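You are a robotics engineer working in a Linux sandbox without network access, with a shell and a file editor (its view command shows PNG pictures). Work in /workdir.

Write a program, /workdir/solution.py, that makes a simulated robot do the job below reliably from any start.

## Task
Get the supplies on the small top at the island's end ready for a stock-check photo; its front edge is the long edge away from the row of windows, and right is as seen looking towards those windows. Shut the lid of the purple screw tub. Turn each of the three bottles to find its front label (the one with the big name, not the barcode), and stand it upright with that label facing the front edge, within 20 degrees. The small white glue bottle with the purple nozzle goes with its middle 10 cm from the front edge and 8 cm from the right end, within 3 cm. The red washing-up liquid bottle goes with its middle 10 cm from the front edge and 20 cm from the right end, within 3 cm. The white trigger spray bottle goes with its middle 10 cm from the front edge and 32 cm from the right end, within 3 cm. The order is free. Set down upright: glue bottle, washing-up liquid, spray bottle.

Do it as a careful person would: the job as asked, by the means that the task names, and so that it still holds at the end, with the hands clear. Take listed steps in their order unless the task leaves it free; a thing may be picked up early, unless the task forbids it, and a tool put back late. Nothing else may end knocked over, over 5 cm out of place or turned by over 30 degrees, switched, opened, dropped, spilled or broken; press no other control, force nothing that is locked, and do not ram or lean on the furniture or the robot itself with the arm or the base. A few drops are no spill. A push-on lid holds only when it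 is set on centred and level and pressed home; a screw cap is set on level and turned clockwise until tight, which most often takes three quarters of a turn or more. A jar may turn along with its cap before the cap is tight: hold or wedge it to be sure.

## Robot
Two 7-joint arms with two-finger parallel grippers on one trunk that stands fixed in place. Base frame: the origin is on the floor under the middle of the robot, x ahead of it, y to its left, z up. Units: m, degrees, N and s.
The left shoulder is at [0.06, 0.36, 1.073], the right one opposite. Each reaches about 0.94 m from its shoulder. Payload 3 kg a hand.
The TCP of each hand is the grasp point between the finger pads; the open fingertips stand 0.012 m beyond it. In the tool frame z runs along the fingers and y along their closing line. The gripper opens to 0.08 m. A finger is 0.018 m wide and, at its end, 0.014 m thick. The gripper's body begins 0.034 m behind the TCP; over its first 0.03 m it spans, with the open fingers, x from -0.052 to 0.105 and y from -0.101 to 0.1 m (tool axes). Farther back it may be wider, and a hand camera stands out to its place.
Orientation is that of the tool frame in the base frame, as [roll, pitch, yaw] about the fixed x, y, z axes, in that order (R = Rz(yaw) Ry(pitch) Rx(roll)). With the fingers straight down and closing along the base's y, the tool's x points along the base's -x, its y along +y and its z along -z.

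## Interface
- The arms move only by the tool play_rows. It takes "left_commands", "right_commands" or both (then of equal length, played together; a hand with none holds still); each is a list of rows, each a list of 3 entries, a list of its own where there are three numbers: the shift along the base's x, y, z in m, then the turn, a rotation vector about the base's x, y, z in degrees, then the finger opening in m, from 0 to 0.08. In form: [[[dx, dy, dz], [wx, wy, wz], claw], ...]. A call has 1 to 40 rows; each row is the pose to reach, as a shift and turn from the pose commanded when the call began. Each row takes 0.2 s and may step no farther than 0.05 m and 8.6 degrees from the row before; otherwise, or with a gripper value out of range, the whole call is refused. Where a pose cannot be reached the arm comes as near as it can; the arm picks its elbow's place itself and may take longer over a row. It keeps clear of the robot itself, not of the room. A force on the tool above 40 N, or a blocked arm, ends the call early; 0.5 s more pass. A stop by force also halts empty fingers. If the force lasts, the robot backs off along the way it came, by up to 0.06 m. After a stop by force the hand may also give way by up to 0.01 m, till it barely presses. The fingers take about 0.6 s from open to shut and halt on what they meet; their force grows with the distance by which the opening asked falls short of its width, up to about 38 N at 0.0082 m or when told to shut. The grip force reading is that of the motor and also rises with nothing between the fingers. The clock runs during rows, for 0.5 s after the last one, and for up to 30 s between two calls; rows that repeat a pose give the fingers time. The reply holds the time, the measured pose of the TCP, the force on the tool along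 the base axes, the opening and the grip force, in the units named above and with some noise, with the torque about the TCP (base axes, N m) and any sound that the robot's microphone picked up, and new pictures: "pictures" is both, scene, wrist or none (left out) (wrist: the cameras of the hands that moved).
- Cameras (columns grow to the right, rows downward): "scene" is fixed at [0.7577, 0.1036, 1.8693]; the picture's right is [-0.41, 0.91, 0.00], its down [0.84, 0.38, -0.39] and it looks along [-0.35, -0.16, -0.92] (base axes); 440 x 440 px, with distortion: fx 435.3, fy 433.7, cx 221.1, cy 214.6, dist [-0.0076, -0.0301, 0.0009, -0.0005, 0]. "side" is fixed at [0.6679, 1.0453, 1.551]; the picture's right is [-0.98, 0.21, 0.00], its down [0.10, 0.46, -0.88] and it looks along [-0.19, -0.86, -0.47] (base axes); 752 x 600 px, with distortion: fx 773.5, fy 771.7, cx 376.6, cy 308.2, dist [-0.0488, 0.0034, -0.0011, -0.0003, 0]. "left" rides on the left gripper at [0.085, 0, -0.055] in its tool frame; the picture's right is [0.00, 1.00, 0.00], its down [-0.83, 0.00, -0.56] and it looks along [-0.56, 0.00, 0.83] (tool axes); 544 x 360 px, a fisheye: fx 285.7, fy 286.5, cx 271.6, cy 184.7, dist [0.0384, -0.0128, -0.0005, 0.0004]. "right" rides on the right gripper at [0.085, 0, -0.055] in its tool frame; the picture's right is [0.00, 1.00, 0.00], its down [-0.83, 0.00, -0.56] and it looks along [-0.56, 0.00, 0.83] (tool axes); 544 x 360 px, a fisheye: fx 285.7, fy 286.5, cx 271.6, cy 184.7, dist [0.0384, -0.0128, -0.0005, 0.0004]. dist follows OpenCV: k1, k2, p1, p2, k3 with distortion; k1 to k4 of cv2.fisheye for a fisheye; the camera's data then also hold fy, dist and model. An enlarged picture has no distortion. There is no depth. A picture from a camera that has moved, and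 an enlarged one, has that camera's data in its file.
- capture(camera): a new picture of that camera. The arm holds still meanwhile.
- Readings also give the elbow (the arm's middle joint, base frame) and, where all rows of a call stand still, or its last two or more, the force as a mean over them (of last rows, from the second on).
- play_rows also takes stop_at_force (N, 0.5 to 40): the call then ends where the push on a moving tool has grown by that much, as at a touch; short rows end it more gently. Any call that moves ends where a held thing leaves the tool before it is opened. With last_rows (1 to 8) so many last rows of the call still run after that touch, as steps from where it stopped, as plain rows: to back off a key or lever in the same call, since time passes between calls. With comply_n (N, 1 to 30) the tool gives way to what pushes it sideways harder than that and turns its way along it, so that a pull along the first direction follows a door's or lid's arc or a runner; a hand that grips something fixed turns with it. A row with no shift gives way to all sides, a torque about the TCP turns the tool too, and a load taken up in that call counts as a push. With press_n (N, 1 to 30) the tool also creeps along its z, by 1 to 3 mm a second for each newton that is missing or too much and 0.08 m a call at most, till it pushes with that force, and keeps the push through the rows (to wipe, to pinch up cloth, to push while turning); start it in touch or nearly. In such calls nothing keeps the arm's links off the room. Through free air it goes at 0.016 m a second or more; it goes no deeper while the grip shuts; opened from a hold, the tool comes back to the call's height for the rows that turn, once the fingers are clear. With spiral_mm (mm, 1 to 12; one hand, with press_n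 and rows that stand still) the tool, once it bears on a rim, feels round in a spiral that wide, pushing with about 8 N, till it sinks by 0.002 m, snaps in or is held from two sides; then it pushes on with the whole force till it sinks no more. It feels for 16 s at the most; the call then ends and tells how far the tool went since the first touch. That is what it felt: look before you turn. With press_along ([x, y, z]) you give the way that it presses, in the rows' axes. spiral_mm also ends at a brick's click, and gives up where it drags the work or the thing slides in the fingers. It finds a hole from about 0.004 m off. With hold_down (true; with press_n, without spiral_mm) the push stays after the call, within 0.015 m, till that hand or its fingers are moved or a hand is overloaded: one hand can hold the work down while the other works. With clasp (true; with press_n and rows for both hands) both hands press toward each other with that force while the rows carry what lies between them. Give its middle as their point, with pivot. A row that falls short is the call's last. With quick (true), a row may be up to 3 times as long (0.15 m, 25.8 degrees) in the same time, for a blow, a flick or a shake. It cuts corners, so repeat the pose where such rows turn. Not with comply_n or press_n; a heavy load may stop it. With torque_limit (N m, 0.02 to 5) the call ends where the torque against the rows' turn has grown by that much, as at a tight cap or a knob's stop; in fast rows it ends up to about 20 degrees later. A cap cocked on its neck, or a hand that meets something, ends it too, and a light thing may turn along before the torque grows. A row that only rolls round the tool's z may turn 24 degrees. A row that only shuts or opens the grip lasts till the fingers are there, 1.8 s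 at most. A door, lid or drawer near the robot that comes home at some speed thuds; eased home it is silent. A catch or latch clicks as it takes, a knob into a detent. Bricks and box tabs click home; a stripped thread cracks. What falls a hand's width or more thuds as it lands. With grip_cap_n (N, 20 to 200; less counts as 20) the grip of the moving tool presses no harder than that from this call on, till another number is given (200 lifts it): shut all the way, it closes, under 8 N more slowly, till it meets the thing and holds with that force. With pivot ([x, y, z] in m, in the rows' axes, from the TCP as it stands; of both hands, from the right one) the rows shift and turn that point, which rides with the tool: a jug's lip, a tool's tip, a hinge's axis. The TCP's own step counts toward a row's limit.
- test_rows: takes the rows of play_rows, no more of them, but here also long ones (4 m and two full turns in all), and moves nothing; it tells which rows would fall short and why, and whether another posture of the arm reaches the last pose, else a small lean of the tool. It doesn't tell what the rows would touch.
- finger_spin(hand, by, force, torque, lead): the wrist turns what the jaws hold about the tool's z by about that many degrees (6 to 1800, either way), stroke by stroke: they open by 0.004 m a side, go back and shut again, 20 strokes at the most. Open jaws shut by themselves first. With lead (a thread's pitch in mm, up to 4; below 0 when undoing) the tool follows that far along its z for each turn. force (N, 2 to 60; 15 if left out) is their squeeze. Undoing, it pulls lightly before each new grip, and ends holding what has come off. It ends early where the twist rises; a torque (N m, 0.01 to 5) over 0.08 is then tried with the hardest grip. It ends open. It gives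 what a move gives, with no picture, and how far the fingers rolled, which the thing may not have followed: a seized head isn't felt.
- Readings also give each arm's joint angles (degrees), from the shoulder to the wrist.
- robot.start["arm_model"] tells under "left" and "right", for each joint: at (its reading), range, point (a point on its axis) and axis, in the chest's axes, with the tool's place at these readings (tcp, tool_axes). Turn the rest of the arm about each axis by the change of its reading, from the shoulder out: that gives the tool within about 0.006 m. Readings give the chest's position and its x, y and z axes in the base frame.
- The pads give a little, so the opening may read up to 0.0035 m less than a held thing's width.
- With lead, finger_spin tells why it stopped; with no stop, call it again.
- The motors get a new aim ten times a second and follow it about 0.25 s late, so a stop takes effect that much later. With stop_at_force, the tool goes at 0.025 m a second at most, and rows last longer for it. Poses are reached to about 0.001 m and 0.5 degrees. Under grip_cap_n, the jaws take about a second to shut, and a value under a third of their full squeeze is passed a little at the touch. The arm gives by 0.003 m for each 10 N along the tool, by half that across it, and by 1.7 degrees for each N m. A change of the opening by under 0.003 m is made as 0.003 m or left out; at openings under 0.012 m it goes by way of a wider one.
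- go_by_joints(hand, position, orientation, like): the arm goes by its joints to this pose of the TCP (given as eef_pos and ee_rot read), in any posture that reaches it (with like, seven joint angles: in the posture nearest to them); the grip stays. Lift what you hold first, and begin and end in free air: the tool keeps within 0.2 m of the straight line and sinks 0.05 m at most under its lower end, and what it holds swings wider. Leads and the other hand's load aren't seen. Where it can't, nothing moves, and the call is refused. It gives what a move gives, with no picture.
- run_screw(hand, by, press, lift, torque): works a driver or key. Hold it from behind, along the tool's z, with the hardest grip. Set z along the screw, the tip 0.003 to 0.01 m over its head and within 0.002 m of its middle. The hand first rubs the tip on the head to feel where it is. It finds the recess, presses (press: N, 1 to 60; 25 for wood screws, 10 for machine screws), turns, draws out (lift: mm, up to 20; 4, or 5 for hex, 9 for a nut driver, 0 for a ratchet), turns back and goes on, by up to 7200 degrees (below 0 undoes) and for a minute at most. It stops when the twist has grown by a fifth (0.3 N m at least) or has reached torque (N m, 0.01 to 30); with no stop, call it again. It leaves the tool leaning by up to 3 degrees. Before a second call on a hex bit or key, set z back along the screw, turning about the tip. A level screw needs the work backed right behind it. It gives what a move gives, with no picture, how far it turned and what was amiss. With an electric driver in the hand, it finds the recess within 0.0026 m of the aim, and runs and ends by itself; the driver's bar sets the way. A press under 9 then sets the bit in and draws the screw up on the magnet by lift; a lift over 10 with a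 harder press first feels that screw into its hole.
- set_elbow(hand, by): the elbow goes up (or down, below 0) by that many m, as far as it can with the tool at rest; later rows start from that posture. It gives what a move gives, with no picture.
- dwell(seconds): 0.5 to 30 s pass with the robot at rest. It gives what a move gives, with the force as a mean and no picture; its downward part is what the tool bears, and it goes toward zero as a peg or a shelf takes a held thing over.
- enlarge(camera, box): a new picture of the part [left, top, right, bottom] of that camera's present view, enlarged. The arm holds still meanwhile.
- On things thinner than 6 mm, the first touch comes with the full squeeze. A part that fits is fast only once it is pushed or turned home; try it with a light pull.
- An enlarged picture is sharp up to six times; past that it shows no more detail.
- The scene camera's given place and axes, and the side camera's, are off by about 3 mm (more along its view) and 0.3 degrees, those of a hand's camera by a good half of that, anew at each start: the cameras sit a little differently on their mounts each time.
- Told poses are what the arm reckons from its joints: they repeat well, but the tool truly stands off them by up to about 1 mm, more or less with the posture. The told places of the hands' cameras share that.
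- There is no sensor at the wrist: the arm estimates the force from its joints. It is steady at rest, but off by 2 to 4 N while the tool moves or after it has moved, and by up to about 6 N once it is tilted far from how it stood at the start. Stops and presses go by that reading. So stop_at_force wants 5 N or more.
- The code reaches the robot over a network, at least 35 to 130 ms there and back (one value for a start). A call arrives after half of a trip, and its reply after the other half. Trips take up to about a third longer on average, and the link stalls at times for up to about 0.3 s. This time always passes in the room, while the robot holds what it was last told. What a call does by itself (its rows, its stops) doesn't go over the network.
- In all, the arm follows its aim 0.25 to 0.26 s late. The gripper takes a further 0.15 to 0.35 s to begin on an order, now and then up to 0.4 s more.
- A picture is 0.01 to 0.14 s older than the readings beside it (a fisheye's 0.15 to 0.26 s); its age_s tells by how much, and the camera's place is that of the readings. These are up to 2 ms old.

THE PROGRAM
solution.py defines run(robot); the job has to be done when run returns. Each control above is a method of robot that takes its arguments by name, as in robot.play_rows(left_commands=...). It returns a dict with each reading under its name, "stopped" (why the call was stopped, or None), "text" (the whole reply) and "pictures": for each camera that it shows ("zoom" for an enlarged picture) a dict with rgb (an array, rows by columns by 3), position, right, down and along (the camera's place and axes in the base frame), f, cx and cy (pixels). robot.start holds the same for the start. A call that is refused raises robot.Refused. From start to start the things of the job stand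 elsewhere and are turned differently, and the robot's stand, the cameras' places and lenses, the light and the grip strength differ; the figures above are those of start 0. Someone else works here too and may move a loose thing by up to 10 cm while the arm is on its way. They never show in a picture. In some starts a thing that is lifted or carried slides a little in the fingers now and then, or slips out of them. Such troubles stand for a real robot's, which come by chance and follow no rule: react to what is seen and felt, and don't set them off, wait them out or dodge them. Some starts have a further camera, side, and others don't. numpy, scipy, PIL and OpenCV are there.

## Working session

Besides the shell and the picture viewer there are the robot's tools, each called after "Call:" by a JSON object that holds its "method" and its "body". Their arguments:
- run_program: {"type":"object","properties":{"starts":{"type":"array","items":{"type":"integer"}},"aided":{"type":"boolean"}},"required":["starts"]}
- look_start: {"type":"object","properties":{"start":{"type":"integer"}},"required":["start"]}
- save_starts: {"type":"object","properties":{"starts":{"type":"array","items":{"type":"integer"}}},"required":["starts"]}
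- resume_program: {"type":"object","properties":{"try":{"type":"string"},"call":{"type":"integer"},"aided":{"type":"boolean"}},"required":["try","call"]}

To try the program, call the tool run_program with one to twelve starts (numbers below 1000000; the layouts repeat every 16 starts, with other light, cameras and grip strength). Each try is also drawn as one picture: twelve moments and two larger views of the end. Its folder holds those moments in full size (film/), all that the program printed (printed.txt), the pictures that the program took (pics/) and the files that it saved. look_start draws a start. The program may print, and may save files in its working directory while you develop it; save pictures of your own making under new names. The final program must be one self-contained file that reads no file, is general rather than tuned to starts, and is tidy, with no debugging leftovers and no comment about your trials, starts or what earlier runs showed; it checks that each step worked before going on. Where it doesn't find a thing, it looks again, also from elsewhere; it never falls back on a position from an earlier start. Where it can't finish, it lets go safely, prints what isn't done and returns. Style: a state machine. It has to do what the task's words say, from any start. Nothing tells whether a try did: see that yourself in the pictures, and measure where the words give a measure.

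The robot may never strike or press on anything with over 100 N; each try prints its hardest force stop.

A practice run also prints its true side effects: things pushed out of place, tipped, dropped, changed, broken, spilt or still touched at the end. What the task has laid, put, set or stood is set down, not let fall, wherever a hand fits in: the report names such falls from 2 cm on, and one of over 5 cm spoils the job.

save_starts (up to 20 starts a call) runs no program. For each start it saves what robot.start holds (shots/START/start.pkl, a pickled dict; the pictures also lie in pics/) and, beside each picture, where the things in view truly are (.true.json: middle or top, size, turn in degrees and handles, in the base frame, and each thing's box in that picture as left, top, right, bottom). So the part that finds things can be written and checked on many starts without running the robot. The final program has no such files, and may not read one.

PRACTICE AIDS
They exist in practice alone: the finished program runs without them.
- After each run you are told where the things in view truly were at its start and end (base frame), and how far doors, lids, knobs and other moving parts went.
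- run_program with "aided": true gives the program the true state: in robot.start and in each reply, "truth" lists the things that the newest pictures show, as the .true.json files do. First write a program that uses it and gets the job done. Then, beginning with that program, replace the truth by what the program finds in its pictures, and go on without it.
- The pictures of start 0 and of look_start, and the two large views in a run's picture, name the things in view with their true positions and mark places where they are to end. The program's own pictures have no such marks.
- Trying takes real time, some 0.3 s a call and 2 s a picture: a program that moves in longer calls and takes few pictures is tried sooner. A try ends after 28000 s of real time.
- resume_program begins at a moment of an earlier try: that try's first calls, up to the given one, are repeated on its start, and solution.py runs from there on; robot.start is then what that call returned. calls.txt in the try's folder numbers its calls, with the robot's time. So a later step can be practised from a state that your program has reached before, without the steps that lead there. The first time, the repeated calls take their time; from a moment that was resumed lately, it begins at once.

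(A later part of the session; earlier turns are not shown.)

```bash
cd /workdir && ls -la . src dev && wc -l src/*.py && cat src/p1_base.py src/p2_shapes.py
```

```text
.:
total 88
drwxr-xr-x 10 agent agent  4096 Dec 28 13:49 .
drwxr-xr-x 22 root  root   4096 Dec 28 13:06 ..
drwxr-xr-x  2 agent agent  4096 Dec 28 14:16 __pycache__
drwxr-xr-x  2 agent agent  4096 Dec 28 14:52 dev
drwxr-xr-x  2 agent agent  4096 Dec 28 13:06 pics
drwxr-xr-x 30 agent agent  4096 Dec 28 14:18 runs
drwxr-xr-x 34 agent agent  4096 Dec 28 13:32 shots
-rw-r--r--  1 agent agent 39643 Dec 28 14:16 solution.py
drwxr-xr-x  2 agent agent  4096 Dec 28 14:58 src
drwxr-xr-x  3 agent agent  4096 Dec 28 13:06 start0
drwxr-xr-x  2 agent agent  4096 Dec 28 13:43 view

dev:
total 116
drwxr-xr-x  2 agent agent 4096 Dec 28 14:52 .
drwxr-xr-x 10 agent agent 4096 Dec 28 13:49 ..
-rw-r--r--  1 agent agent  219 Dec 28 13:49 build_aided.sh
-rw-r--r--  1 agent agent 1635 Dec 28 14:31 cls.py
-rw-r--r--  1 agent agent 1674 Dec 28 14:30 colstat.py
-rw-r--r--  1 agent agent  914 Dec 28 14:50 data.py
-rw-r--r--  1 agent agent  954 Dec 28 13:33 e1.py
-rw-r--r--  1 agent agent  690 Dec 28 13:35 e2.py
-rw-r--r--  1 agent agent 1696 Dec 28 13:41 e3.py
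-rw-r--r--  1 agent agent 3304 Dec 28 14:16 eyes_truth.py
-rw-r--r--  1 agent agent  644 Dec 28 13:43 hand.py
-rw-r--r--  1 agent agent 4131 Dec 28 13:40 lib.py
-rw-r--r--  1 agent agent  774 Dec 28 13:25 montage.py
-rw-r--r--  1 agent agent  832 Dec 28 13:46 ortho.py
-rw-r--r--  1 agent agent 2492 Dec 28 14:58 plantest.py
-rw-r--r--  1 agent agent 1652 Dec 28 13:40 rect.py
-rw-r--r--  1 agent agent  386 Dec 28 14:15 showshots.py
-rw-r--r--  1 agent agent 1819 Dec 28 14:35 t_find.py
-rw-r--r--  1 agent agent 2653 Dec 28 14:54 t_find2.py
-rw-r--r--  1 agent agent 1864 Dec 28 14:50 t_hand.py
-rw-r--r--  1 agent agent  578 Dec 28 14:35 t_mask.py
-rw-r--r--  1 agent agent  770 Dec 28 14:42 t_ortho.py
-rw-r--r--  1 agent agent  818 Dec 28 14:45 t_ortho2.py
-rw-r--r--  1 agent agent 1820 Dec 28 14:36 t_paint.py
-rw-r--r--  1 agent agent 2244 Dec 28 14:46 t_top.py
-rw-r--r--  1 agent agent 1294 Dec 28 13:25 tab.py
-rw-r--r--  1 agent agent 1521 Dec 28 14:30 tex.py
-rw-r--r--  1 agent agent 1742 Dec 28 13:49 wrap.py

src:
total 80
drwxr-xr-x  2 agent agent  4096 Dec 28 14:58 .
drwxr-xr-x 10 agent agent  4096 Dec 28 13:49 ..
-rw-r--r--  1 agent agent  4026 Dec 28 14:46 p1_base.py
-rw-r--r--  1 agent agent  7532 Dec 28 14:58 p2_shapes.py
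-rw-r--r--  1 agent agent 11302 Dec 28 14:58 p3_view.py
-rw-r--r--  1 agent agent  4393 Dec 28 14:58 p3b_top.py
-rw-r--r--  1 agent agent  2622 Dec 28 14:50 p3c_hold.py
-rw-r--r--  1 agent agent  9249 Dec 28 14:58 p4_arm.py
-rw-r--r--  1 agent agent  3924 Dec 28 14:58 p4b_eyes.py
-rw-r--r--  1 agent agent  9551 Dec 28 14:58 p5_plan.py
-rw-r--r--  1 agent agent  7467 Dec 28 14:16 p6_job.py
  117 src/p1_base.py
  129 src/p2_shapes.py
  199 src/p3_view.py
   73 src/p3b_top.py
   37 src/p3c_hold.py
  189 src/p4_arm.py
   78 src/p4b_eyes.py
  176 src/p5_plan.py
  185 src/p6_job.py
 1183 total
"""Stand three bottles in a row with their front labels forward, and shut the screw tub.

The program is a state machine (see Job). It surveys the top with all its cameras by fitting
shape and colour models to the pictures, plans one step that keeps the hand clear of everything
else, looks again from close by, does the step, and surveys again to see whether it worked.
Lengths are in metres, angles in degrees and forces in newtons.
"""
import itertools
from collections import Counter, namedtuple

import cv2
import numpy as np
from scipy import ndimage
from scipy.spatial.transform import Rotation

GLUE, LIQUID, SPRAY, TUB = "glue bottle", "washing-up liquid", "spray bottle", "screw tub"
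BOTTLES = (GLUE, LIQUID, SPRAY)
FROM_FRONT_EDGE = 0.10
FROM_RIGHT_END = {GLUE: 0.08, LIQUID: 0.20, SPRAY: 0.32}
PLACE_TOLERANCE, FACING_TOLERANCE = 0.012, 10.0

TOP_SIZE, WORKTOP_HEIGHT = np.array([0.553, 0.274]), 0.87
LID_HINGE = np.array([-0.046, 0.0, 0.071])

UP = np.array([0.0, 0.0, 1.0])
SIDES = ("left", "right")


# ---------------------------------------------------------------------------------- geometry

def wrap(angle):
    return (angle + 180.0) % 360.0 - 180.0


def unit(vectors):
    return vectors / (np.linalg.norm(vectors, axis=-1, keepdims=True) + 1e-12)


def bearing(vectors):
    return np.degrees(np.arctan2(vectors[..., 1], vectors[..., 0]))


def level(angle):
    """Horizontal unit vectors with the given bearings."""
    angle = np.radians(angle)
    return np.stack([np.cos(angle), np.sin(angle), np.zeros_like(angle)], -1)


def about_z(angle):
    x = level(angle)
    return np.stack([x, level(np.add(angle, 90.0)), np.broadcast_to(UP, x.shape)], -1)


def lattice(*axes):
    return np.stack(np.meshgrid(*axes, indexing="ij"), -1).reshape(-1, len(axes))


def spread(low, high, step):
    return np.linspace(low, high, int(np.ceil(abs(high - low) / step)) + 1)


def in_batches(rows, most):
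    return np.array_split(rows, int(np.ceil(len(rows) / most)))


def ramp(values, low, high):
    return np.clip((values - low) / (high - low), 0.0, 1.0)


def climb(score, start, steps, halvings=3):
    """The nearest maximum of a function that scores many candidates at once, and its score."""
    moves = np.array([m for m in itertools.product((0, -1, 1), repeat=len(start)) if np.count_nonzero(m) <= 2])
    best, steps = np.array(start, float), np.array(steps, float)
    for _ in range(halvings + 1):
        for _ in range(8):
            scores = score(best + moves * steps)
            choice = np.argmax(scores)
            best = best + moves[choice] * steps
            if choice == 0:
                break
        steps = steps / 2
    return best, scores[choice]


def subdivide(waypoints, steps):
    """The polyline through the waypoints, with no step longer than `steps` in any coordinate."""
    points = [np.asarray(waypoints[0], float)]
    for a, b in zip(waypoints[:-1], waypoints[1:]):
        count = int(np.ceil(np.max(np.abs(np.subtract(b, a)) / steps)))
        points.extend(np.linspace(a, b, count + 1)[1:])
    return np.array(points)


class Top:
    """The top's frame: origin in its middle, x towards the right end, y towards the windows."""

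    def __init__(self, middle, yaw):
        self.middle, self.yaw, self.axes = np.array(middle, float), float(yaw), about_z(yaw)
        self.height = self.middle[2]

    def to_base(self, xy):
        return self.middle + np.asarray(xy) @ self.axes[:, :2].T

    def to_top(self, points):
        return (points - self.middle) @ self.axes[:, :2]

    def inset(self, points):
        """How far points lie inside the top's outline."""
        return np.min(TOP_SIZE / 2 - np.abs(self.to_top(points)), axis=-1)

    def spots(self, step, inset):
        return self.to_base(lattice(*(spread(inset - s / 2, s / 2 - inset, step) for s in TOP_SIZE)))

    def goal(self, name):
        place = self.to_base([TOP_SIZE[0] / 2 - FROM_RIGHT_END[name], FROM_FRONT_EDGE - TOP_SIZE[1] / 2])
        return np.array([*place, self.yaw])


# ------------------------------------------------------------------------------------ shapes
# A thing's pose is [x, y, z, yaw] of the middle of its foot. Its own x runs along its width, and
# its front label faces its own -y.

COLOURS = RED, PURPLE, TEAL, DARK, WHITE = np.eye(5, dtype=np.float32)
FRONT, BACK, AROUND = -1, 1, 0
GRAIN = 0.003


def loft(profile):
    """Samples (points, normals, areas) of a surface whose rounded sections are given as rows of
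    height, half width, half depth and squareness."""
    rings = subdivide(profile, np.array([GRAIN, GRAIN, GRAIN, np.inf]))
    parts = []
    for lower, upper in zip(rings[:-1], rings[1:]):
        middle = (lower + upper) / 2
        around = np.linspace(0, 2 * np.pi, 4 * int(2 + 0.8 * (middle[1] + middle[2]) / GRAIN) + 1)
        c, s = np.cos(around), np.sin(around)

        def outline(z, a, b, n):
            r = (np.abs(c) ** n + np.abs(s) ** n) ** (-1 / n)
            return np.stack([a * r * c, b * r * s, np.full_like(c, z)], -1)

        low, high = outline(*lower), outline(*upper)
        across = np.cross(high[1:] - low[:-1], high[:-1] - low[1:]) / 2
        parts.append(((low[1:] + low[:-1] + high[1:] + high[:-1]) / 4, unit(across),
                      np.linalg.norm(across, axis=1)))
    return [np.concatenate(column) for column in zip(*parts)]


def block(low, high, grain=GRAIN):
    """Surface samples (points, normals, areas) of a box."""
    size = np.subtract(high, low)
    counts = np.ceil(size / grain).astype(int)
    cells = [a + (np.arange(n) + 0.5) * s / n for a, s, n in zip(low, size, counts)]
    parts = []
    for axis, (face, sign) in itertools.product(range(3), ((low, -1), (high, 1))):
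        points = lattice(*([face[k]] if k == axis else cells[k] for k in range(3)))
        area = np.prod(np.delete(size / counts, axis))
        parts.append((points, np.tile(sign * np.eye(3)[axis], (len(points), 1)), np.full(len(points), area)))
    return [np.concatenate(column) for column in zip(*parts)]


class Shape:
    """A thing's surface and colours. Each part is a surface and its colour. Each patch of print
    is (face, half width, bottom, top, colour); later patches cover earlier ones. The beacon is a
    colour and heights on the thing's axis at which it shows from all sides. The head is a box that
    may hide other parts."""

    def __init__(self, parts, patches, beacon, head=None, grip_height=None, grip_width=None, grip_headings=None):
        self.points, self.normals, self.areas = (np.concatenate([p[k] for p, _ in parts]) for k in range(3))
        self.paint = np.concatenate([np.tile(colour, (len(p[0]), 1)) for p, colour in parts])
        x, y, z = self.points.T
        for face, half_width, bottom, top, colour in patches:
            self.paint[(face * y >= 0) & (np.abs(x) <= half_width) & (bottom <= z) & (z <= top)] = colour
        self.beacon, self.head = beacon, head
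        self.grip_height, self.grip_width, self.grip_headings = grip_height, grip_width, grip_headings
        self.hull = self.points[np.unique(np.floor(self.points / 0.014), axis=0, return_index=True)[1]]

    def unshaded(self, samples, eyes):
        """For each eye (in the thing's frame) and sample: whether the head leaves it in sight."""
        if self.head is None:
            return True
        points = self.points[samples]
        low, high = ((corner - points) / (eyes[:, None] - points + 1e-9) for corner in self.head)
        enters, leaves = np.minimum(low, high).max(-1), np.maximum(low, high).min(-1)
        return (enters > leaves) | (enters < 0.002)


def placed(points, poses):
    """Points of a thing, in the base frame, at one pose or at each of many."""
    return points @ np.swapaxes(about_z(poses[..., 3]), -1, -2) + poses[..., None, :3]


def tub_with_lid(angle):
    parts = [(loft([(0.0, 0.041, 0.027, 8), (0.070, 0.046, 0.031, 8)]), 0.8 * PURPLE)]
    if angle:
        parts.append((loft([(0.070, 0.046, 0.031, 8), (0.070, 0, 0, 8)]), 0.7 * PURPLE + 0.2 * DARK))
    points, normals, areas = block((0.0, -0.031, 0.0), (0.092, 0.031, 0.002))
    swing = Rotation.from_euler("y", -angle, degrees=True)
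    parts.append(((swing.apply(points) + LID_HINGE, swing.apply(normals), areas), (0.55 if angle else 0.9) * WHITE))
    return Shape(parts, [(AROUND, 0.05, 0.0, 0.015, 0.4 * PURPLE), (FRONT, 0.029, 0.026, 0.048, 0 * WHITE),
                         (FRONT, 0.018, 0.008, 0.026, 0 * WHITE)], (PURPLE, 0.01, 0.03, 0.05))


SPRAY_HEAD = (-0.040, -0.012, 0.240), (0.035, 0.012, 0.268)
SHAPES = {
    GLUE: Shape(
        [(loft([(0.0, 0.031, 0.019, 2.6), (0.005, 0.033, 0.021, 2.6), (0.095, 0.033, 0.021, 2.6),
                (0.126, 0.013, 0.012, 2.0), (0.131, 0.012, 0.012, 2.0)]), 0.8 * WHITE),
         (loft([(0.131, 0.0145, 0.0145, 2), (0.146, 0.0145, 0.0145, 2), (0.150, 0.008, 0.008, 2),
                (0.174, 0.0035, 0.0035, 2), (0.174, 0, 0, 2)]), PURPLE)],
        [(AROUND, 0.04, 0.0, 0.03, 0.4 * WHITE), (FRONT, 0.029, 0.013, 0.072, 0.8 * DARK),
         (FRONT, 0.009, 0.050, 0.068, 0.4 * WHITE), (FRONT, 0.029, 0.072, 0.088, 0.55 * PURPLE + 0.3 * WHITE)],
        (PURPLE, 0.135, 0.145, 0.155), grip_height=0.146, grip_width=0.029),
    LIQUID: Shape(
        [(loft([(0.0, 0.036, 0.023, 2.6), (0.005, 0.039, 0.025, 2.6), (0.03, 0.039, 0.025, 2.6),
                (0.065, 0.034, 0.022, 2.6), (0.105, 0.039, 0.025, 2.6), (0.128, 0.039, 0.025, 2.6),
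                (0.193, 0.013, 0.013, 2.0)]), RED),
         (loft([(0.193, 0.015, 0.015, 2), (0.209, 0.015, 0.015, 2), (0.211, 0.0095, 0.0095, 2),
                (0.224, 0.009, 0.009, 2), (0.224, 0, 0, 2)]), 0.9 * WHITE)],
        [(FRONT, 0.031, 0.049, 0.101, 0.2 * WHITE), (FRONT, 0.017, 0.030, 0.058, 0.7 * RED),
         (BACK, 0.030, 0.022, 0.092, 0.6 * WHITE)],
        (RED, 0.11, 0.14, 0.17), grip_height=0.201, grip_width=0.030),
    SPRAY: Shape(
        [(loft([(0.0, 0.050, 0.027, 2.6), (0.005, 0.0525, 0.029, 2.6), (0.10, 0.0525, 0.029, 2.6),
                (0.18, 0.0135, 0.0135, 2.0), (0.207, 0.0135, 0.0135, 2.0)]), 0.8 * WHITE),
         (loft([(0.207, 0.016, 0.016, 2), (0.225, 0.016, 0.016, 2), (0.228, 0.011, 0.011, 2),
                (0.237, 0.011, 0.011, 2)]), 0.9 * TEAL),
         (block(*SPRAY_HEAD), 0.8 * WHITE),
         (block((-0.058, -0.008, 0.249), (-0.042, 0.008, 0.265)), 0.9 * TEAL),
         (block((-0.044, -0.005, 0.202), (-0.036, 0.005, 0.242)), 0.7 * TEAL)],
        [(AROUND, 0.06, 0.0, 0.04, 0.4 * WHITE), (FRONT, 0.046, 0.012, 0.099, 0.75 * TEAL),
         (FRONT, 0.041, 0.064, 0.092, 0.3 * TEAL + 0.3 * WHITE), (FRONT, 0.046, 0.030, 0.047, 0.3 * TEAL),
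         (BACK, 0.045, 0.077, 0.085, 0.35 * TEAL + 0.5 * WHITE)],
        (TEAL, 0.207, 0.215, 0.223), SPRAY_HEAD, grip_height=0.253, grip_width=0.024, grip_headings=(0.0, 180.0)),
    TUB: tub_with_lid(105.0),
}
SHUT_TUB = tub_with_lid(0.0)

# The hand in its tool frame: body, counterweight, camera with its stalk, and wrist.
HAND_BODY = np.concatenate([block(low, high, 0.016)[0] for low, high in [
    ((-0.022, -0.104, -0.060), (0.022, 0.104, -0.034)), ((-0.031, -0.104, -0.105), (0.031, 0.104, -0.060)),
    ((-0.053, -0.018, -0.083), (-0.030, 0.018, -0.044)), ((0.030, -0.006, -0.097), (0.078, 0.006, -0.070)),
    ((0.075, -0.015, -0.082), (0.111, 0.015, -0.044)), ((-0.045, -0.092, -0.155), (0.045, 0.092, -0.105))]])
OPEN_HAND = np.vstack([HAND_BODY, lattice([-0.009, 0.009], [-0.055, -0.04, 0.04, 0.055], spread(-0.034, 0.012, 0.016))])
CAMERA_PLACE, CAMERA_LEAN = np.array([0.085, 0.0, -0.055]), 34.0
```

```bash
cd /workdir && cat src/p3_view.py src/p3b_top.py
```

```text
# ---------------------------------------------------------------------------------- pictures

WOOD_TINT = np.array([1.07, 1.0, 0.88], np.float32)


class Camera:
    def __init__(self, picture):
        self.place = np.array(picture["position"], float)
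        self.axes = Rotation.from_matrix(np.transpose([picture[k] for k in ("right", "down", "along")])).as_matrix()
        self.focus = float(picture["f"]), float(picture.get("fy", picture["f"]))
        self.centre = float(picture["cx"]), float(picture["cy"])
        self.distortion = [float(k) for k in picture.get("dist", [])]
        self.fisheye = picture.get("model") == "fisheye"
        self.height, self.width = picture["rgb"].shape[:2]

    def project(self, points):
        """Columns, rows and distances of points. What lies behind the camera lands far outside."""
        x, y, z = np.moveaxis(((points - self.place) @ self.axes).astype(np.float32), -1, 0)
        across = np.sqrt(x * x + y * y) + 1e-9
        if self.fisheye:
            angle = np.arctan2(across, z)
            scale = angle * np.polyval([*self.distortion[::-1], 1.0], np.minimum(angle * angle, 2.5)) / across
        else:
            scale = 1 / np.maximum(z, 1e-3)
            if self.distortion:
                k1, k2, _, _, k3 = self.distortion
                scale = scale * np.polyval([k3, k2, k1, 1.0], np.minimum((across * scale) ** 2, 1.0))
        return (self.centre[0] + self.focus[0] * scale * x, self.centre[1] + self.focus[1] * scale * y,
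                np.sqrt(across * across + z * z))


class View(Camera):
    """A picture, read as the share of each model colour in each pixel. `trust` is its weight
    beside other views, and `robot` holds balls (x, y, z, radius) that cover the robot's parts."""

    def __init__(self, picture, trust, robot):
        super().__init__(picture)
        self.rgb = cv2.GaussianBlur(picture["rgb"].astype(np.float32), (0, 0), 0.8)
        self.trust = trust
        self.robot_depth = self.depth_of(robot)
        self.over_top = np.zeros((self.height, self.width), np.uint8)
        self.read_colours(0.85 * WOOD_TINT * np.percentile(self.rgb[::4, ::4], 88, axis=(0, 1)))

    def lookup(self, image, points):
        """What the image holds at the points, their distances, and which of them are in the frame."""
        columns, rows, distances = self.project(points)
        inside = (columns >= 0) & (columns < self.width - 1) & (rows >= 0) & (rows < self.height - 1)
        index = np.where(inside, np.rint(rows) * self.width + np.rint(columns), 0).astype(np.intp)
        return image.reshape(-1, *image.shape[2:]).take(index, axis=0), distances, inside

    def nearest_of(self, balls):
        """For each pixel, the index of the nearest of the balls that covers it, or -1."""
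        nearest = np.full((self.height, self.width), -1, np.int32)
        columns, rows, distances = self.project(balls[:, :3])
        radii = self.focus[0] * balls[:, 3] / distances
        ahead = ((balls[:, :3] - self.place) @ self.axes[:, 2] > 0.01) & (distances > balls[:, 3] + 0.04)
        for k in sorted(np.flatnonzero(ahead), key=lambda k: -distances[k]):
            cv2.circle(nearest, (round(columns[k]), round(rows[k])), round(radii[k]), int(k), -1)
        return nearest

    def depth_of(self, balls):
        distances = np.linalg.norm(balls[:, :3] - self.place, axis=1)
        return np.append(distances, np.inf).astype(np.float32)[self.nearest_of(balls)]

    def edges(self, blur):
        """For each pixel, the structure tensor (xx, xy, yy), scaled by that of its surroundings."""
        image = cv2.GaussianBlur(np.log(self.rgb + 40), (0, 0), blur)
        dy, dx = np.gradient(image, axis=(0, 1))
        tensor = np.dstack([np.sum(dx * dx, -1), np.sum(dx * dy, -1), np.sum(dy * dy, -1)])
        return tensor / (cv2.GaussianBlur(tensor[..., 0] + tensor[..., 2], (0, 0), 2 + 2 * blur) + (0.010 / blur) ** 2)[..., None]

    def read_colours(self, wood):
        """Sorts the pixels by colour, with the colour of the top's wood as the standard."""
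        r, g, b = np.moveaxis(np.log(self.rgb * (WOOD_TINT / wood).astype(np.float32) + 0.08), -1, 0)
        red = ramp(r - np.maximum(g, b) - np.maximum(g - b, 0), 0.12, 0.42)
        purple = ramp(np.minimum(b - g - 0.1 * (r - g), 1.2 * (r - g)), 0.03, 0.14)
        teal = ramp(g - r - np.maximum(1.5 * (b - g), 0.3 * (g - b)), 0.02, 0.22)
        plain = 1 - np.max([red, purple, teal], axis=0)
        dark = plain * ramp(-g, 0.35, 0.8) * ramp(b - r, -0.2, -0.1)
        white = plain * ramp(g, -0.65, -0.35) * ramp(b - r, -0.16, -0.06)
        self.shares = np.stack([red, purple, teal, dark, white], -1)
        self.wood = plain * ramp(r - b, 0.0, 0.16)

    def balance(self, spots):
        """Takes the standard for the colours from spots that mostly show the top's wood."""
        depths, distances, inside = self.lookup(self.robot_depth, spots)
        colours = self.lookup(self.rgb, spots)[0][inside & (depths > distances)]
        if len(colours) > 30:
            self.read_colours(np.median(colours, axis=0))

    def frame(self, top):
        """Notes which pixels have the top behind them, and balances the colours by it."""
        corners = top.to_base(TOP_SIZE / 2 * [(-1, -1), (1, -1), (1, 1), (-1, 1), (-1, -1)])
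        outline = np.stack(self.project(subdivide(corners, 0.02))[:2], -1)
        self.over_top[:] = 0
        cv2.fillPoly(self.over_top, [np.rint(outline).astype(np.int32)], 1)
        self.balance(top.spots(0.01, 0.015))
        return self


class Search:
    """Looks for one shape in some views, given the (shape, pose) of the other things.

    The score of a pose is the visible area of the shape, counted as far as the pictures show its
    colours there, less the area where they don't. A colour that the background could have just as
    well can count against a pose but not for it."""

    def __init__(self, views, others):
        self.views, self.layers = views, []
        for view in views:
            depth = view.robot_depth
            telling = np.ones_like(view.shares)
            telling[(view.over_top == 0) | np.isfinite(depth)] *= 1 - WHITE
            for shape, pose in others:
                cover = view.depth_of(np.insert(placed(shape.hull, pose), 3, 0.009, axis=1))
                telling[np.isfinite(cover)] *= shape.paint.max(0) < 0.3
                depth = np.minimum(depth, cover)
            self.layers.append(np.dstack([view.shares, telling, depth]))

    def areas(self, shape, turns, shifts, samples, near=None):
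        """For each view and pose: the score, and the part of the visible area that is not white."""
        points = shape.points[samples] @ np.swapaxes(turns, -1, -2) + shifts[:, None]
        normals = (shape.normals[samples] * shape.areas[samples, None]) @ np.swapaxes(turns, -1, -2)
        paint = shape.paint[samples]
        vivid = np.sum((paint * (1 - WHITE)) ** 2, axis=1)
        scale = shape.areas.sum() / shape.areas[samples].sum()
        results = []
        for view, layers in zip(self.views, self.layers):
            found, distances, inside = view.lookup(layers, points)
            visible = np.maximum(np.einsum("pnk,pnk->pn", normals, view.place - points), 0) / distances
            visible *= scale * (inside & (distances < found[..., 10]))
            visible *= shape.unshaded(samples, np.einsum("pj,pjk->pk", view.place - shifts, turns))
            if near is not None:
                visible *= (np.linalg.norm(near - view.place) / distances) ** 2
            gain = np.minimum(paint * (2 * found[..., :5] - paint), found[..., 5:10])
            results.append([np.einsum("pnk,pn->p", gain, visible), np.einsum("pnk,k,pn->p", gain, 1 - WHITE, visible),
                            visible @ vivid])
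        return np.array(results)

    def score(self, shape, turns, shifts, samples, near=None):
        trust = np.array([view.trust for view in self.views])
        batches = np.array_split(np.arange(len(turns)), 1 + len(turns) * len(shape.points[samples]) // 60000)
        return np.concatenate([trust @ self.areas(shape, turns[k], shifts[k], samples, near)[:, 0] for k in batches])

    def standing(self, shape, poses, samples, near=None):
        return self.score(shape, about_z(poses[:, 3]), poses[:, :3], samples, near)

    def refine(self, shape, pose, steps=(0.004, 0.004, 8.0), every=2, halvings=3):
        """The best pose near the given one, and its score."""
        near = pose[:3] + shape.points.mean(0)
        best, score = climb(lambda tries: self.standing(shape, np.insert(tries, 2, pose[2], axis=1),
                                                        slice(None, None, every), near),
                            np.delete(pose, 2), steps, halvings)
        return np.insert(best, 2, pose[2]), score

    def shift(self, shape, pose):
        """The best pose near the given one that faces the same way."""
        near = pose[:3] + shape.points.mean(0)
        best, _ = climb(lambda tries: self.standing(shape, pose + np.pad(tries, ((0, 0), (0, 2))), slice(None, None, 2), near),
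                        (0, 0), (0.004, 0.004))
        return pose + [*best, 0, 0]

    def evidence(self, shape, pose):
        """For each view: the score of the parts that are not white, and their area in sight."""
        return self.areas(shape, about_z(pose[None, 3]), pose[None, :3], slice(None))[:, 1:, 0].T

    def best_spots(self, shape, spots, count):
        """The few spots, well apart, at which the views best agree on the shape's beacon."""
        colour, *heights = shape.beacon
        votes = []
        for view, layers in zip(self.views, self.layers):
            found, distances, inside = view.lookup(layers, spots[:, None] + np.outer(heights, UP))
            seen = inside & (distances < found[..., 10])
            votes.append(np.mean(seen * np.minimum(found[..., :5] @ colour - 0.3, found[..., 5:10] @ colour), axis=1))
        votes = np.sum(votes, axis=0)
        for _ in range(count):
            spot = spots[np.argmax(votes)]
            votes[np.linalg.norm(spots - spot, axis=1) < 0.03] = -np.inf
            yield spot

    def find(self, shape, spots):
        """The best pose at any of the spots, its score, and its lead over the best other facing."""
        yaws = np.arange(0, 360, 20.0)
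        rough = []
        for spot in self.best_spots(shape, spots, 4):
            poses = np.insert(np.tile(spot, (len(yaws), 1)), 3, yaws, axis=1)
            pose = poses[np.argmax(self.standing(shape, poses, slice(None, None, 7)))]
            rough.append(self.refine(shape, pose, (0.008, 0.008, 15.0), 7, 1))
        pose = max(rough, key=lambda fit: fit[1])[0]
        poses = pose + np.outer(yaws, [0, 0, 0, 1])
        scores = self.standing(shape, poses, slice(None, None, 3))
        first = np.argmax(scores)
        second = np.argmax(np.where(np.abs(wrap(yaws - yaws[first])) > 70, scores, -np.inf))
        fits = sorted((self.refine(shape, poses[k], every=3, halvings=1) for k in (first, second)), key=lambda fit: -fit[1])
        apart = abs(wrap(fits[0][0][3] - fits[1][0][3])) > 30
        lead = fits[0][1] - (fits[1][1] if apart else scores[second])
        return *self.refine(shape, fits[0][0], (0.002, 0.002, 4.0), halvings=2), lead


class OutlineSearch:
    """Looks for the top: a rectangle of wood with the things on it. Seen across it, its edges
    stand out against the floor, as does the rail that runs on from its left end. The island lies
    off its front left corner, which tells the front from the back."""
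    # Each edge runs with the wood on its left.
    BACK_EDGE, RIGHT_END, FRONT_EDGE, RAIL = EDGES = np.array([
        [(0.26, 0.137, 0), (-0.26, 0.137, 0)], [(0.2765, -0.125, 0), (0.2765, 0.125, 0)],
        [(0.04, -0.137, 0), (0.26, -0.137, 0)], [(-0.31, 0.11, 0), (-0.55, 0.11, 0)]])
    ISLAND = lattice(spread(-0.55, -0.33, 0.06), spread(-0.36, -0.16, 0.06), [0.0])

    def __init__(self, views, things):
        self.views, self.places = views, np.array([pose[:3] for _, pose in things])
        self.layers = [np.dstack([view.wood, layers[..., -1]])
                       for view, layers in zip(views, Search(views, things).layers)]

    def wood(self, points):
        """For each view: the share of wood at the points, and its weight. Steep views count most."""
        for view, layers in zip(self.views, self.layers):
            found, distances, inside = view.lookup(layers, points)
            steepness = (view.place[2] - WORKTOP_HEIGHT) / distances
            yield found[..., 0], view.trust * steepness ** 4 * (inside & (distances < found[..., 1]))

    def contrast(self, poses, edge, bands, spacing):
        """For each pose: the length of the edge that has wood within and none without, and the
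        length that is in sight."""
        points, out = placed(subdivide(edge, spacing), poses), about_z(poses[:, 3]) @ np.cross(unit(edge[1] - edge[0]), UP)
        offsets = np.multiply.outer(np.outer([-1, 1], bands), out[:, None])
        shown, in_sight = 0.0, 1e-6
        for view, (wood, weight) in zip(self.views, self.wood(points + offsets)):
            across = ramp(np.sum(unit(points - view.place) * out[:, None], -1), -0.1, 0.03)
            weight = weight.min(0) * across * spacing / len(bands)
            shown, in_sight = shown + np.sum(weight * (wood[0] - wood[1]), (0, 2)), in_sight + weight.sum((0, 2))
        return shown, in_sight

    def island(self, poses):
        """For each pose: the share of wood where the island should be."""
        wood, weight = np.moveaxis(list(self.wood(placed(self.ISLAND, poses))), 1, 0)
        return np.sum(wood * weight, (0, 2)) / (weight.sum((0, 2)) + 0.3)

    def score(self, tries, bands, spacing=0.012):
        poses = np.insert(tries, 2, WORKTOP_HEIGHT, axis=1)
        return sum(self.contrast(poses, edge, bands, spacing)[0] for edge in self.EDGES) * (0.3 + self.island(poses))

    def refine(self, guess):
        for bands, steps in (((0.008, 0.016), (0.008, 0.008, 2.0)), ((0.002, 0.004, 0.007), (0.002, 0.002, 0.5))):
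            guess, score = climb(lambda tries: self.score(tries, bands), guess, steps, 2)
        return guess, score

    def is_clear(self, top):
        """Whether the back edge, the right end and the island all show plainly."""
        pose = np.array([[*top.middle, top.yaw]])
        (back, back_in_sight), (right, right_in_sight) = (
            np.ravel(self.contrast(pose, edge, (0.004, 0.008), 0.012)) for edge in (self.BACK_EDGE, self.RIGHT_END))
        return (back > 0.45 * max(back_in_sight, 0.25) and right > 0.35 * max(right_in_sight, 0.14)
                and self.island(pose)[0] > self.island(pose + [0, 0, 0, 180])[0] + 0.25)

    def find(self):
        """The top that fits best, or None if the things can't all stand on one."""
        x, y = self.places[:, :2].mean(0)
        tries = lattice(x + spread(-0.24, 0.24, 0.02), y + spread(-0.24, 0.24, 0.02), np.arange(-180, 180, 6.0))
        offsets = (self.places - np.insert(tries[:, :2], 2, 0, axis=1)[:, None]) @ about_z(tries[:, 2])
        tries = tries[np.all(np.abs(offsets[..., :2]) < TOP_SIZE / 2 - 0.005, axis=(1, 2))]
        if not len(tries):
            return None
        scores, fits = np.concatenate([self.score(part, (0.015, 0.03), 0.05) for part in in_batches(tries, 1000)]), []
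        for _ in range(4):
            guess = tries[np.argmax(scores)]
            fits.append(self.refine(guess))
            scores[np.all(np.abs(wrap(tries - guess)) < [0.05, 0.05, 15], axis=1)] = -np.inf
        x, y, yaw = max(fits, key=lambda fit: fit[1])[0]
        return Top([x, y, WORKTOP_HEIGHT], yaw)
```

```bash
cd /workdir && cat src/p3c_hold.py src/p4_arm.py src/p4b_eyes.py
```

```text
class Hold:
    """The edges of a bottle as the hand's camera saw them when the fingers had shut on it. As long
    as it sits fast they stay on the same pixels; if not, they tell how it has moved."""

    def __init__(self, view, shape, pose, hand):
        self.view, self.hand, self.height = view, hand, hand[2] - pose[2]
        points = placed(shape.points, pose)
        nearest, edges = view.nearest_of(np.insert(points, 3, 0.004, axis=1)), view.edges(1.0)
        strength = edges[..., 0] + edges[..., 2]
        free = ~ndimage.binary_dilation(np.isfinite(view.robot_depth), iterations=3)
        rows, columns = np.nonzero((nearest >= 0) & free & (strength > 1.3) & (strength >= 0.8 * ndimage.maximum_filter(strength, 3)))
        if len(rows) < 60:
            raise Trouble("the bottle does not show in the hand's picture")
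        rows, columns = (np.take(k, np.linspace(0, len(k) - 1, 300).astype(int)) for k in (rows, columns))
        self.points = points[nearest[rows, columns]]
        self.offsets = np.array([columns, rows]) - view.project(self.points)[:2]
        self.across = edges[rows, columns] / strength[rows, columns, None] * [1, 2, 1]

    def score(self, edges, tries):
        """For each try (slide, shift of the foot in x and y, twist): how well the edges show."""
        turns = Rotation.from_rotvec(np.stack([tries[:, 2] / self.height, -tries[:, 1] / self.height, np.radians(tries[:, 3])], -1))
        points = (self.points - self.hand[:3] - tries[:, :1, None] * UP) @ np.swapaxes(turns.as_matrix(), 1, 2) + self.hand[:3]
        columns, rows = (self.view.project(points)[:2] + self.offsets[:, None]).astype(np.float32)
        response = np.einsum("pnk,nk->pn", cv2.remap(edges, columns, rows, cv2.INTER_LINEAR), self.across)
        return np.sqrt(np.clip(response, 0, 2.5)).mean(1) - np.linalg.norm(tries * [3, 1.5, 1.5, 0.006], axis=1)

    def change(self, view, hand):
        """How far the bottle has slid down, how far its foot has swung aside, and how well it shows."""
        blurred, sharp = view.edges(2.5), view.edges(1.0)
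        tries = lattice(spread(0, 0.027, 0.003), spread(-0.048, 0.048, 0.006), spread(-0.048, 0.048, 0.006), [0.0])
        scores = np.concatenate([self.score(blurred, part) for part in in_batches(tries, 500)])
        starts = [np.zeros(4), *tries[np.argsort(-scores)[:4]]]
        best, score = max((climb(lambda tries: self.score(sharp, tries), start, (0.0015, 0.003, 0.003, 2.0), 1)
                           for start in starts), key=lambda fit: fit[1])
        return best[0], about_z(hand[3] - self.hand[3])[:2, :2] @ best[1:3], score

# -------------------------------------------------------------------------------------- arms
# A hand's pose is [x, y, z, heading, tilt]. With no tilt the fingers point straight down and the
# hand's camera looks along the heading; a tilt swings the fingers towards the heading. Headings
# are not wrapped: they follow the wrist joint, which can't turn all the way round.

UPPER_ARM, FOREARM, FOREARM_BEND, WRIST_OFFSET, TOOL_LENGTH = 0.3266, 0.3928, 12.1, 0.088, 0.207
OPEN, SHUT = 0.08, 0.0
TRAVEL_STEP, CARRY_STEP, CAREFUL_STEP = (0.04, 8.0), (0.018, 6.0), (0.008, 3.0)


class Trouble(Exception):
    """A step did not go as planned; the state machine decides how to go on."""


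def tool_axes(poses):
    ahead, tilt = level(poses[..., 3]), np.radians(poses[..., 4:5])
    z = np.sin(tilt) * ahead - np.cos(tilt) * UP
    y = np.cross(UP, ahead)
    return np.stack([np.cross(y, z), y, z], -1)


def on_tool(points, poses):
    """Points of the tool, in the base frame, at one pose or at each of many."""
    return points @ np.swapaxes(tool_axes(poses), -1, -2) + poses[..., None, :3]


def backed_off(pose, distance):
    """The pose drawn back along the fingers."""
    return pose - distance * np.insert(tool_axes(pose)[..., 2], [3, 3], 0, axis=-1)


def raised(pose, height):
    return pose + height * (np.arange(pose.shape[-1]) == 2)


class Link:
    """The connection to the robot, with the newest readings and the sounds heard."""

    def __init__(self, robot):
        self.robot, self.readings, self.sounds = robot, dict(robot.start), []

    def call(self, control, **arguments):
        try:
            reply = getattr(self.robot, control)(**arguments)
        except self.robot.Refused as refusal:
            raise Trouble(f"{control} was refused: {refusal}") from refusal
        self.readings.update(reply)
        if reply.get("heard"):
            self.sounds.append(str(reply["heard"]))
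        return reply


class Arm:
    def __init__(self, link, side):
        self.link, self.side = link, side
        self.sense = 1.0 if side == "left" else -1.0
        self.model = link.readings["arm_model"][side]
        self.chest = np.array(link.readings["chest position"])
        self.shoulder = self.chest + self.model["point"][0]
        self.claw = OPEN

    def read(self, name):
        return np.array(self.link.readings[f"{self.side}_{name}"], float)

    def axes(self):
        return Rotation.from_euler("xyz", self.read("ee_rot"), degrees=True).as_matrix()

    def pose(self):
        axes, position = self.axes(), self.read("eef_pos")
        rough = bearing(position - self.shoulder) + self.sense * self.read("joint angles")[6]
        heading = rough + wrap(bearing(axes[:, 1]) - 90.0 - rough)
        tilt = np.degrees(np.arctan2(axes[:, 2] @ level(heading), -axes[2, 2]))
        return np.array([*position, heading, tilt])

    def joints(self):
        """Where the seven joints are now."""
        points, turn, shift = [], np.eye(3), self.chest
        for point, axis, change in zip(np.array(self.model["point"]), np.array(self.model["axis"]),
                                       self.read("joint angles") - self.model["at"]):
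            points.append(turn @ point + shift)
            turn = turn @ Rotation.from_rotvec(axis * change, degrees=True).as_matrix()
            shift = points[-1] - turn @ point
        return np.array(points)

    def balls(self):
        """Balls (x, y, z, radius) that cover the arm, the hand and the fingers."""
        half = float(self.read("opening")) / 2
        fingers = [(x, side * (half + out), z, radius) for x in (-0.004, 0.004) for side in (-1, 1)
                   for out, z, radius in ((0.007, 0.006, 0.008), (0.007, -0.004, 0.008), (0.011, -0.013, 0.010),
                                          (0.018, -0.022, 0.012), (0.026, -0.030, 0.012))]
        hand = np.vstack([np.insert(HAND_BODY, 3, 0.011, axis=1), fingers])
        hand[:, :3] = hand[:, :3] @ self.axes().T + self.read("eef_pos")
        flange = self.read("eef_pos") - 0.17 * self.axes()[:, 2]
        links = subdivide([self.shoulder - 0.3 * UP, *self.joints()[1:], flange], 0.03)
        return np.vstack([hand, np.insert(links, 3, 0.08, axis=1)])

    def headings(self, position, heading):
        """The unwrapped forms of a heading that the wrist may take at that position."""
        low, high = self.model["range"][6]
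        middle = bearing(position - self.shoulder) + self.sense * (low + high) / 2
        return middle + wrap(heading - middle)

    def slack(self, poses):
        """How far poses lie within the arm's reach and joint ranges, with the elbow up. A degree
        counts as a millimetre."""
        axes = tool_axes(poses)
        z = axes[..., 2]
        flange = poses[..., :3] - TOOL_LENGTH * z - self.shoulder
        forearm = unit(flange * [1, 1, 0])
        for _ in range(4):
            offset = unit(forearm - np.sum(forearm * z, -1, keepdims=True) * z)
            wrist = flange - WRIST_OFFSET * offset
            span = np.linalg.norm(wrist, axis=-1)
            at_wrist = np.arccos(np.clip((span ** 2 + FOREARM ** 2 - UPPER_ARM ** 2) / (2 * span * FOREARM), -1, 1))
            pitch = (np.arcsin(wrist[..., 2] / span) - at_wrist - np.radians(FOREARM_BEND))[..., None]
            forearm = np.cos(pitch) * unit(wrist * [1, 1, 0]) + np.sin(pitch) * UP
        bend = np.degrees(np.arccos(np.clip(np.sum(forearm * z, -1), -1, 1)))
        rough = poses[..., 3] - bearing(wrist)
        roll = np.degrees(np.arctan2(-np.sum(offset * axes[..., 1], -1), -np.sum(offset * axes[..., 0], -1)))
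        roll = self.sense * (rough + wrap(roll - rough))
        low, high = self.model["range"][6]
        angles = np.min([roll - low - 15, high - 15 - roll, bend - 20, 160 - bend], axis=0)
        return np.min([UPPER_ARM + FOREARM - 0.012 - span, span - 0.26,
                       np.linalg.norm(wrist[..., :2], axis=-1) - 0.16, angles / 1000], axis=0)

    def viewpoint(self, place, target):
        """The pose that puts the hand's camera at that place, looking at the target."""
        sight = unit(target - place)
        pose = np.array([0, 0, 0, self.headings(place, bearing(sight)), np.degrees(np.arccos(-sight[2])) - CAMERA_LEAN])
        pose[:3] = place - tool_axes(pose) @ CAMERA_PLACE
        return pose

    def rows(self, poses):
        """Poses as rows for the robot: shifts and turns from where the hand is."""
        turns = Rotation.from_matrix(tool_axes(poses) @ self.axes().T).as_rotvec(degrees=True)
        for k in range(1, len(turns)):
            if np.linalg.norm(turns[k] - turns[k - 1]) > 180:
                turns[k] -= 360 * unit(turns[k])
        return [[shift.tolist(), turn.tolist(), self.claw]
                for shift, turn in zip(poses[:, :3] - self.read("eef_pos"), turns)]

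    def can_follow(self, waypoints):
        """Asks the robot whether it reaches all these poses, one after the other."""
        poses = subdivide([self.pose(), *waypoints], np.array([0.3, 0.3, 0.3, 60, 60]))[1:41]
        return "fall short" not in self.link.call("test_rows", **{f"{self.side}_commands": self.rows(poses)})["text"]

    def eased(self, waypoints, step):
        """Poses, one for each row, that start and stop gently at each waypoint and then rest."""
        poses, last = [], self.pose()
        for pose in waypoints:
            change = pose - last
            length = max(np.linalg.norm(change[:3]) / step[0], np.linalg.norm(change[3:]) / step[1])
            count = int(np.ceil(length)) + (2 if length > 1.5 else 0)
            pace = np.minimum(np.minimum(np.arange(1, count + 1), np.arange(count, 0, -1)), 2.5)
            poses.extend(last + change * share for share in np.cumsum(pace) / pace.sum())
            last = pose
        return np.array([*poses, last])

    def play(self, poses, **options):
        return self.link.call("play_rows", **{f"{self.side}_commands": self.rows(poses)}, **options)

    def follow(self, waypoints, step=TRAVEL_STEP, **options):
        """Moves through the waypoints. Returns the last reply; it tells if the move was stopped."""
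        poses = self.eased(waypoints, step)
        for part in in_batches(poses, 40):
            reply = self.play(part, **options)
            if reply["stopped"]:
                break
        return reply

    def go(self, waypoints, step=TRAVEL_STEP, **options):
        """Moves through the waypoints and checks that the hand got to the last one."""
        for _ in range(2):
            reply = self.follow(waypoints, step, **options)
            if reply["stopped"]:
                raise Trouble(f"the {self.side} hand was stopped: {reply['stopped']}")
            miss = self.pose() - waypoints[-1]
            if np.linalg.norm(miss[:3]) < 0.005 and np.linalg.norm(miss[3:]) < 3:
                return
            waypoints = waypoints[-1:]
        raise Trouble(f"the {self.side} hand did not get to its place")

    def set_claw(self, opening):
        """Opens or shuts the fingers on the spot and returns the gap between them."""
        self.claw = opening
        self.link.call("play_rows", **{f"{self.side}_commands": [[[0, 0, 0], [0, 0, 0], opening]] * 3})
        return float(self.read("opening"))



# -------------------------------------------------------------------------------------- eyes

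SQUARE_CM = 1e-4
HAND_TRUST, FIXED_TRUST = 1.0, 0.4
WORKSPACE = lattice(spread(0.1, 1.0, 0.008), spread(-0.8, 0.8, 0.008), [WORKTOP_HEIGHT])


class Eyes:
    """Takes pictures, and keeps what they show of the top and the things on it."""

    def __init__(self, link, arms):
        self.link, self.arms = link, arms
        pictures = link.robot.start["pictures"]
        self.cameras = list(pictures)
        self.fixed_places = [np.array(pictures[name]["position"]) for name in pictures if name not in SIDES]
        self.first_views = [self.view(name, picture) for name, picture in pictures.items()]
        self.top, self.top_is_found, self.top_is_clear = Top([0.5, 0.0, WORKTOP_HEIGHT], -90.0), False, False
        self.shapes, self.poses = dict(SHAPES), {}

    def view(self, camera, picture):
        return View(picture, HAND_TRUST if camera in SIDES else FIXED_TRUST, np.vstack([arm.balls() for arm in self.arms]))

    def look(self, *cameras):
        views = [self.view(name, self.link.call("capture", camera=name)["pictures"][name]) for name in cameras]
        return [view.frame(self.top) for view in views] if self.top_is_found else views

    def things(self, but=None):
        return [(self.shapes[name], pose) for name, pose in self.poses.items() if name != but]

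    def find_thing(self, views, name, spots):
        """Notes where the thing stands if two views agree on it. Returns whether it also shows
        plainly which way it faces."""
        search, shapes = Search(views, self.things(but=name)), [SHAPES[name], SHUT_TUB][:2 if name == TUB else 1]
        (pose, _, lead), shape = max(((search.find(shape, spots), shape) for shape in shapes), key=lambda fit: fit[0][1])
        shown, in_sight = search.evidence(shape, pose)
        self.poses.pop(name, None)
        if shown.sum() < 0.2 * in_sight.sum() or np.sum(shown > SQUARE_CM) < 2:
            return False
        self.poses[name], self.shapes[name] = pose, shape
        return lead > (2 if shape is SHUT_TUB else 5) * SQUARE_CM

    def find_things(self, views, spots):
        """Looks for all things afresh, and once more for each now that it is known what hides it.
        Returns whether all show plainly."""
        self.poses = {}
        for name in (LIQUID, SPRAY, TUB, GLUE):
            self.find_thing(views, name, spots)
        return all([self.find_thing(views, name, spots) for name in (LIQUID, SPRAY, TUB, GLUE)])

    def find_top(self, views):
        """Finds the things anywhere in reach, and then the top that they stand on."""
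        self.find_things(views, WORKSPACE)
        for _ in range(2):
            top = OutlineSearch(views, self.things()).find() if self.poses else None
            if top is None:
                return
            self.top, self.top_is_found = top, True
            for view in views:
                view.frame(top)
        self.top_is_clear = OutlineSearch(views, self.things()).is_clear(self.top)

    def read(self, views):
        """Updates everything from these views. Returns whether all of it shows plainly."""
        if not self.top_is_clear:
            self.find_top(self.first_views + views)
        return self.top_is_found and self.find_things(views, self.top.spots(0.008, 0.015)) and self.top_is_clear

    def place_of(self, views, name):
        """Where a known thing stands now, close to where it stood; None if it has gone from there."""
        search, shape, pose = Search(views, self.things(but=name)), self.shapes[name], self.poses[name]
        shown, in_sight = search.evidence(shape, pose)
        if in_sight.sum() < 3 * SQUARE_CM:
            return pose
        found = search.shift(shape, pose)
        shown, in_sight = search.evidence(shape, found)
        return found if np.any(shown > 0.15 * np.maximum(in_sight, 2 * SQUARE_CM)) else None
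```

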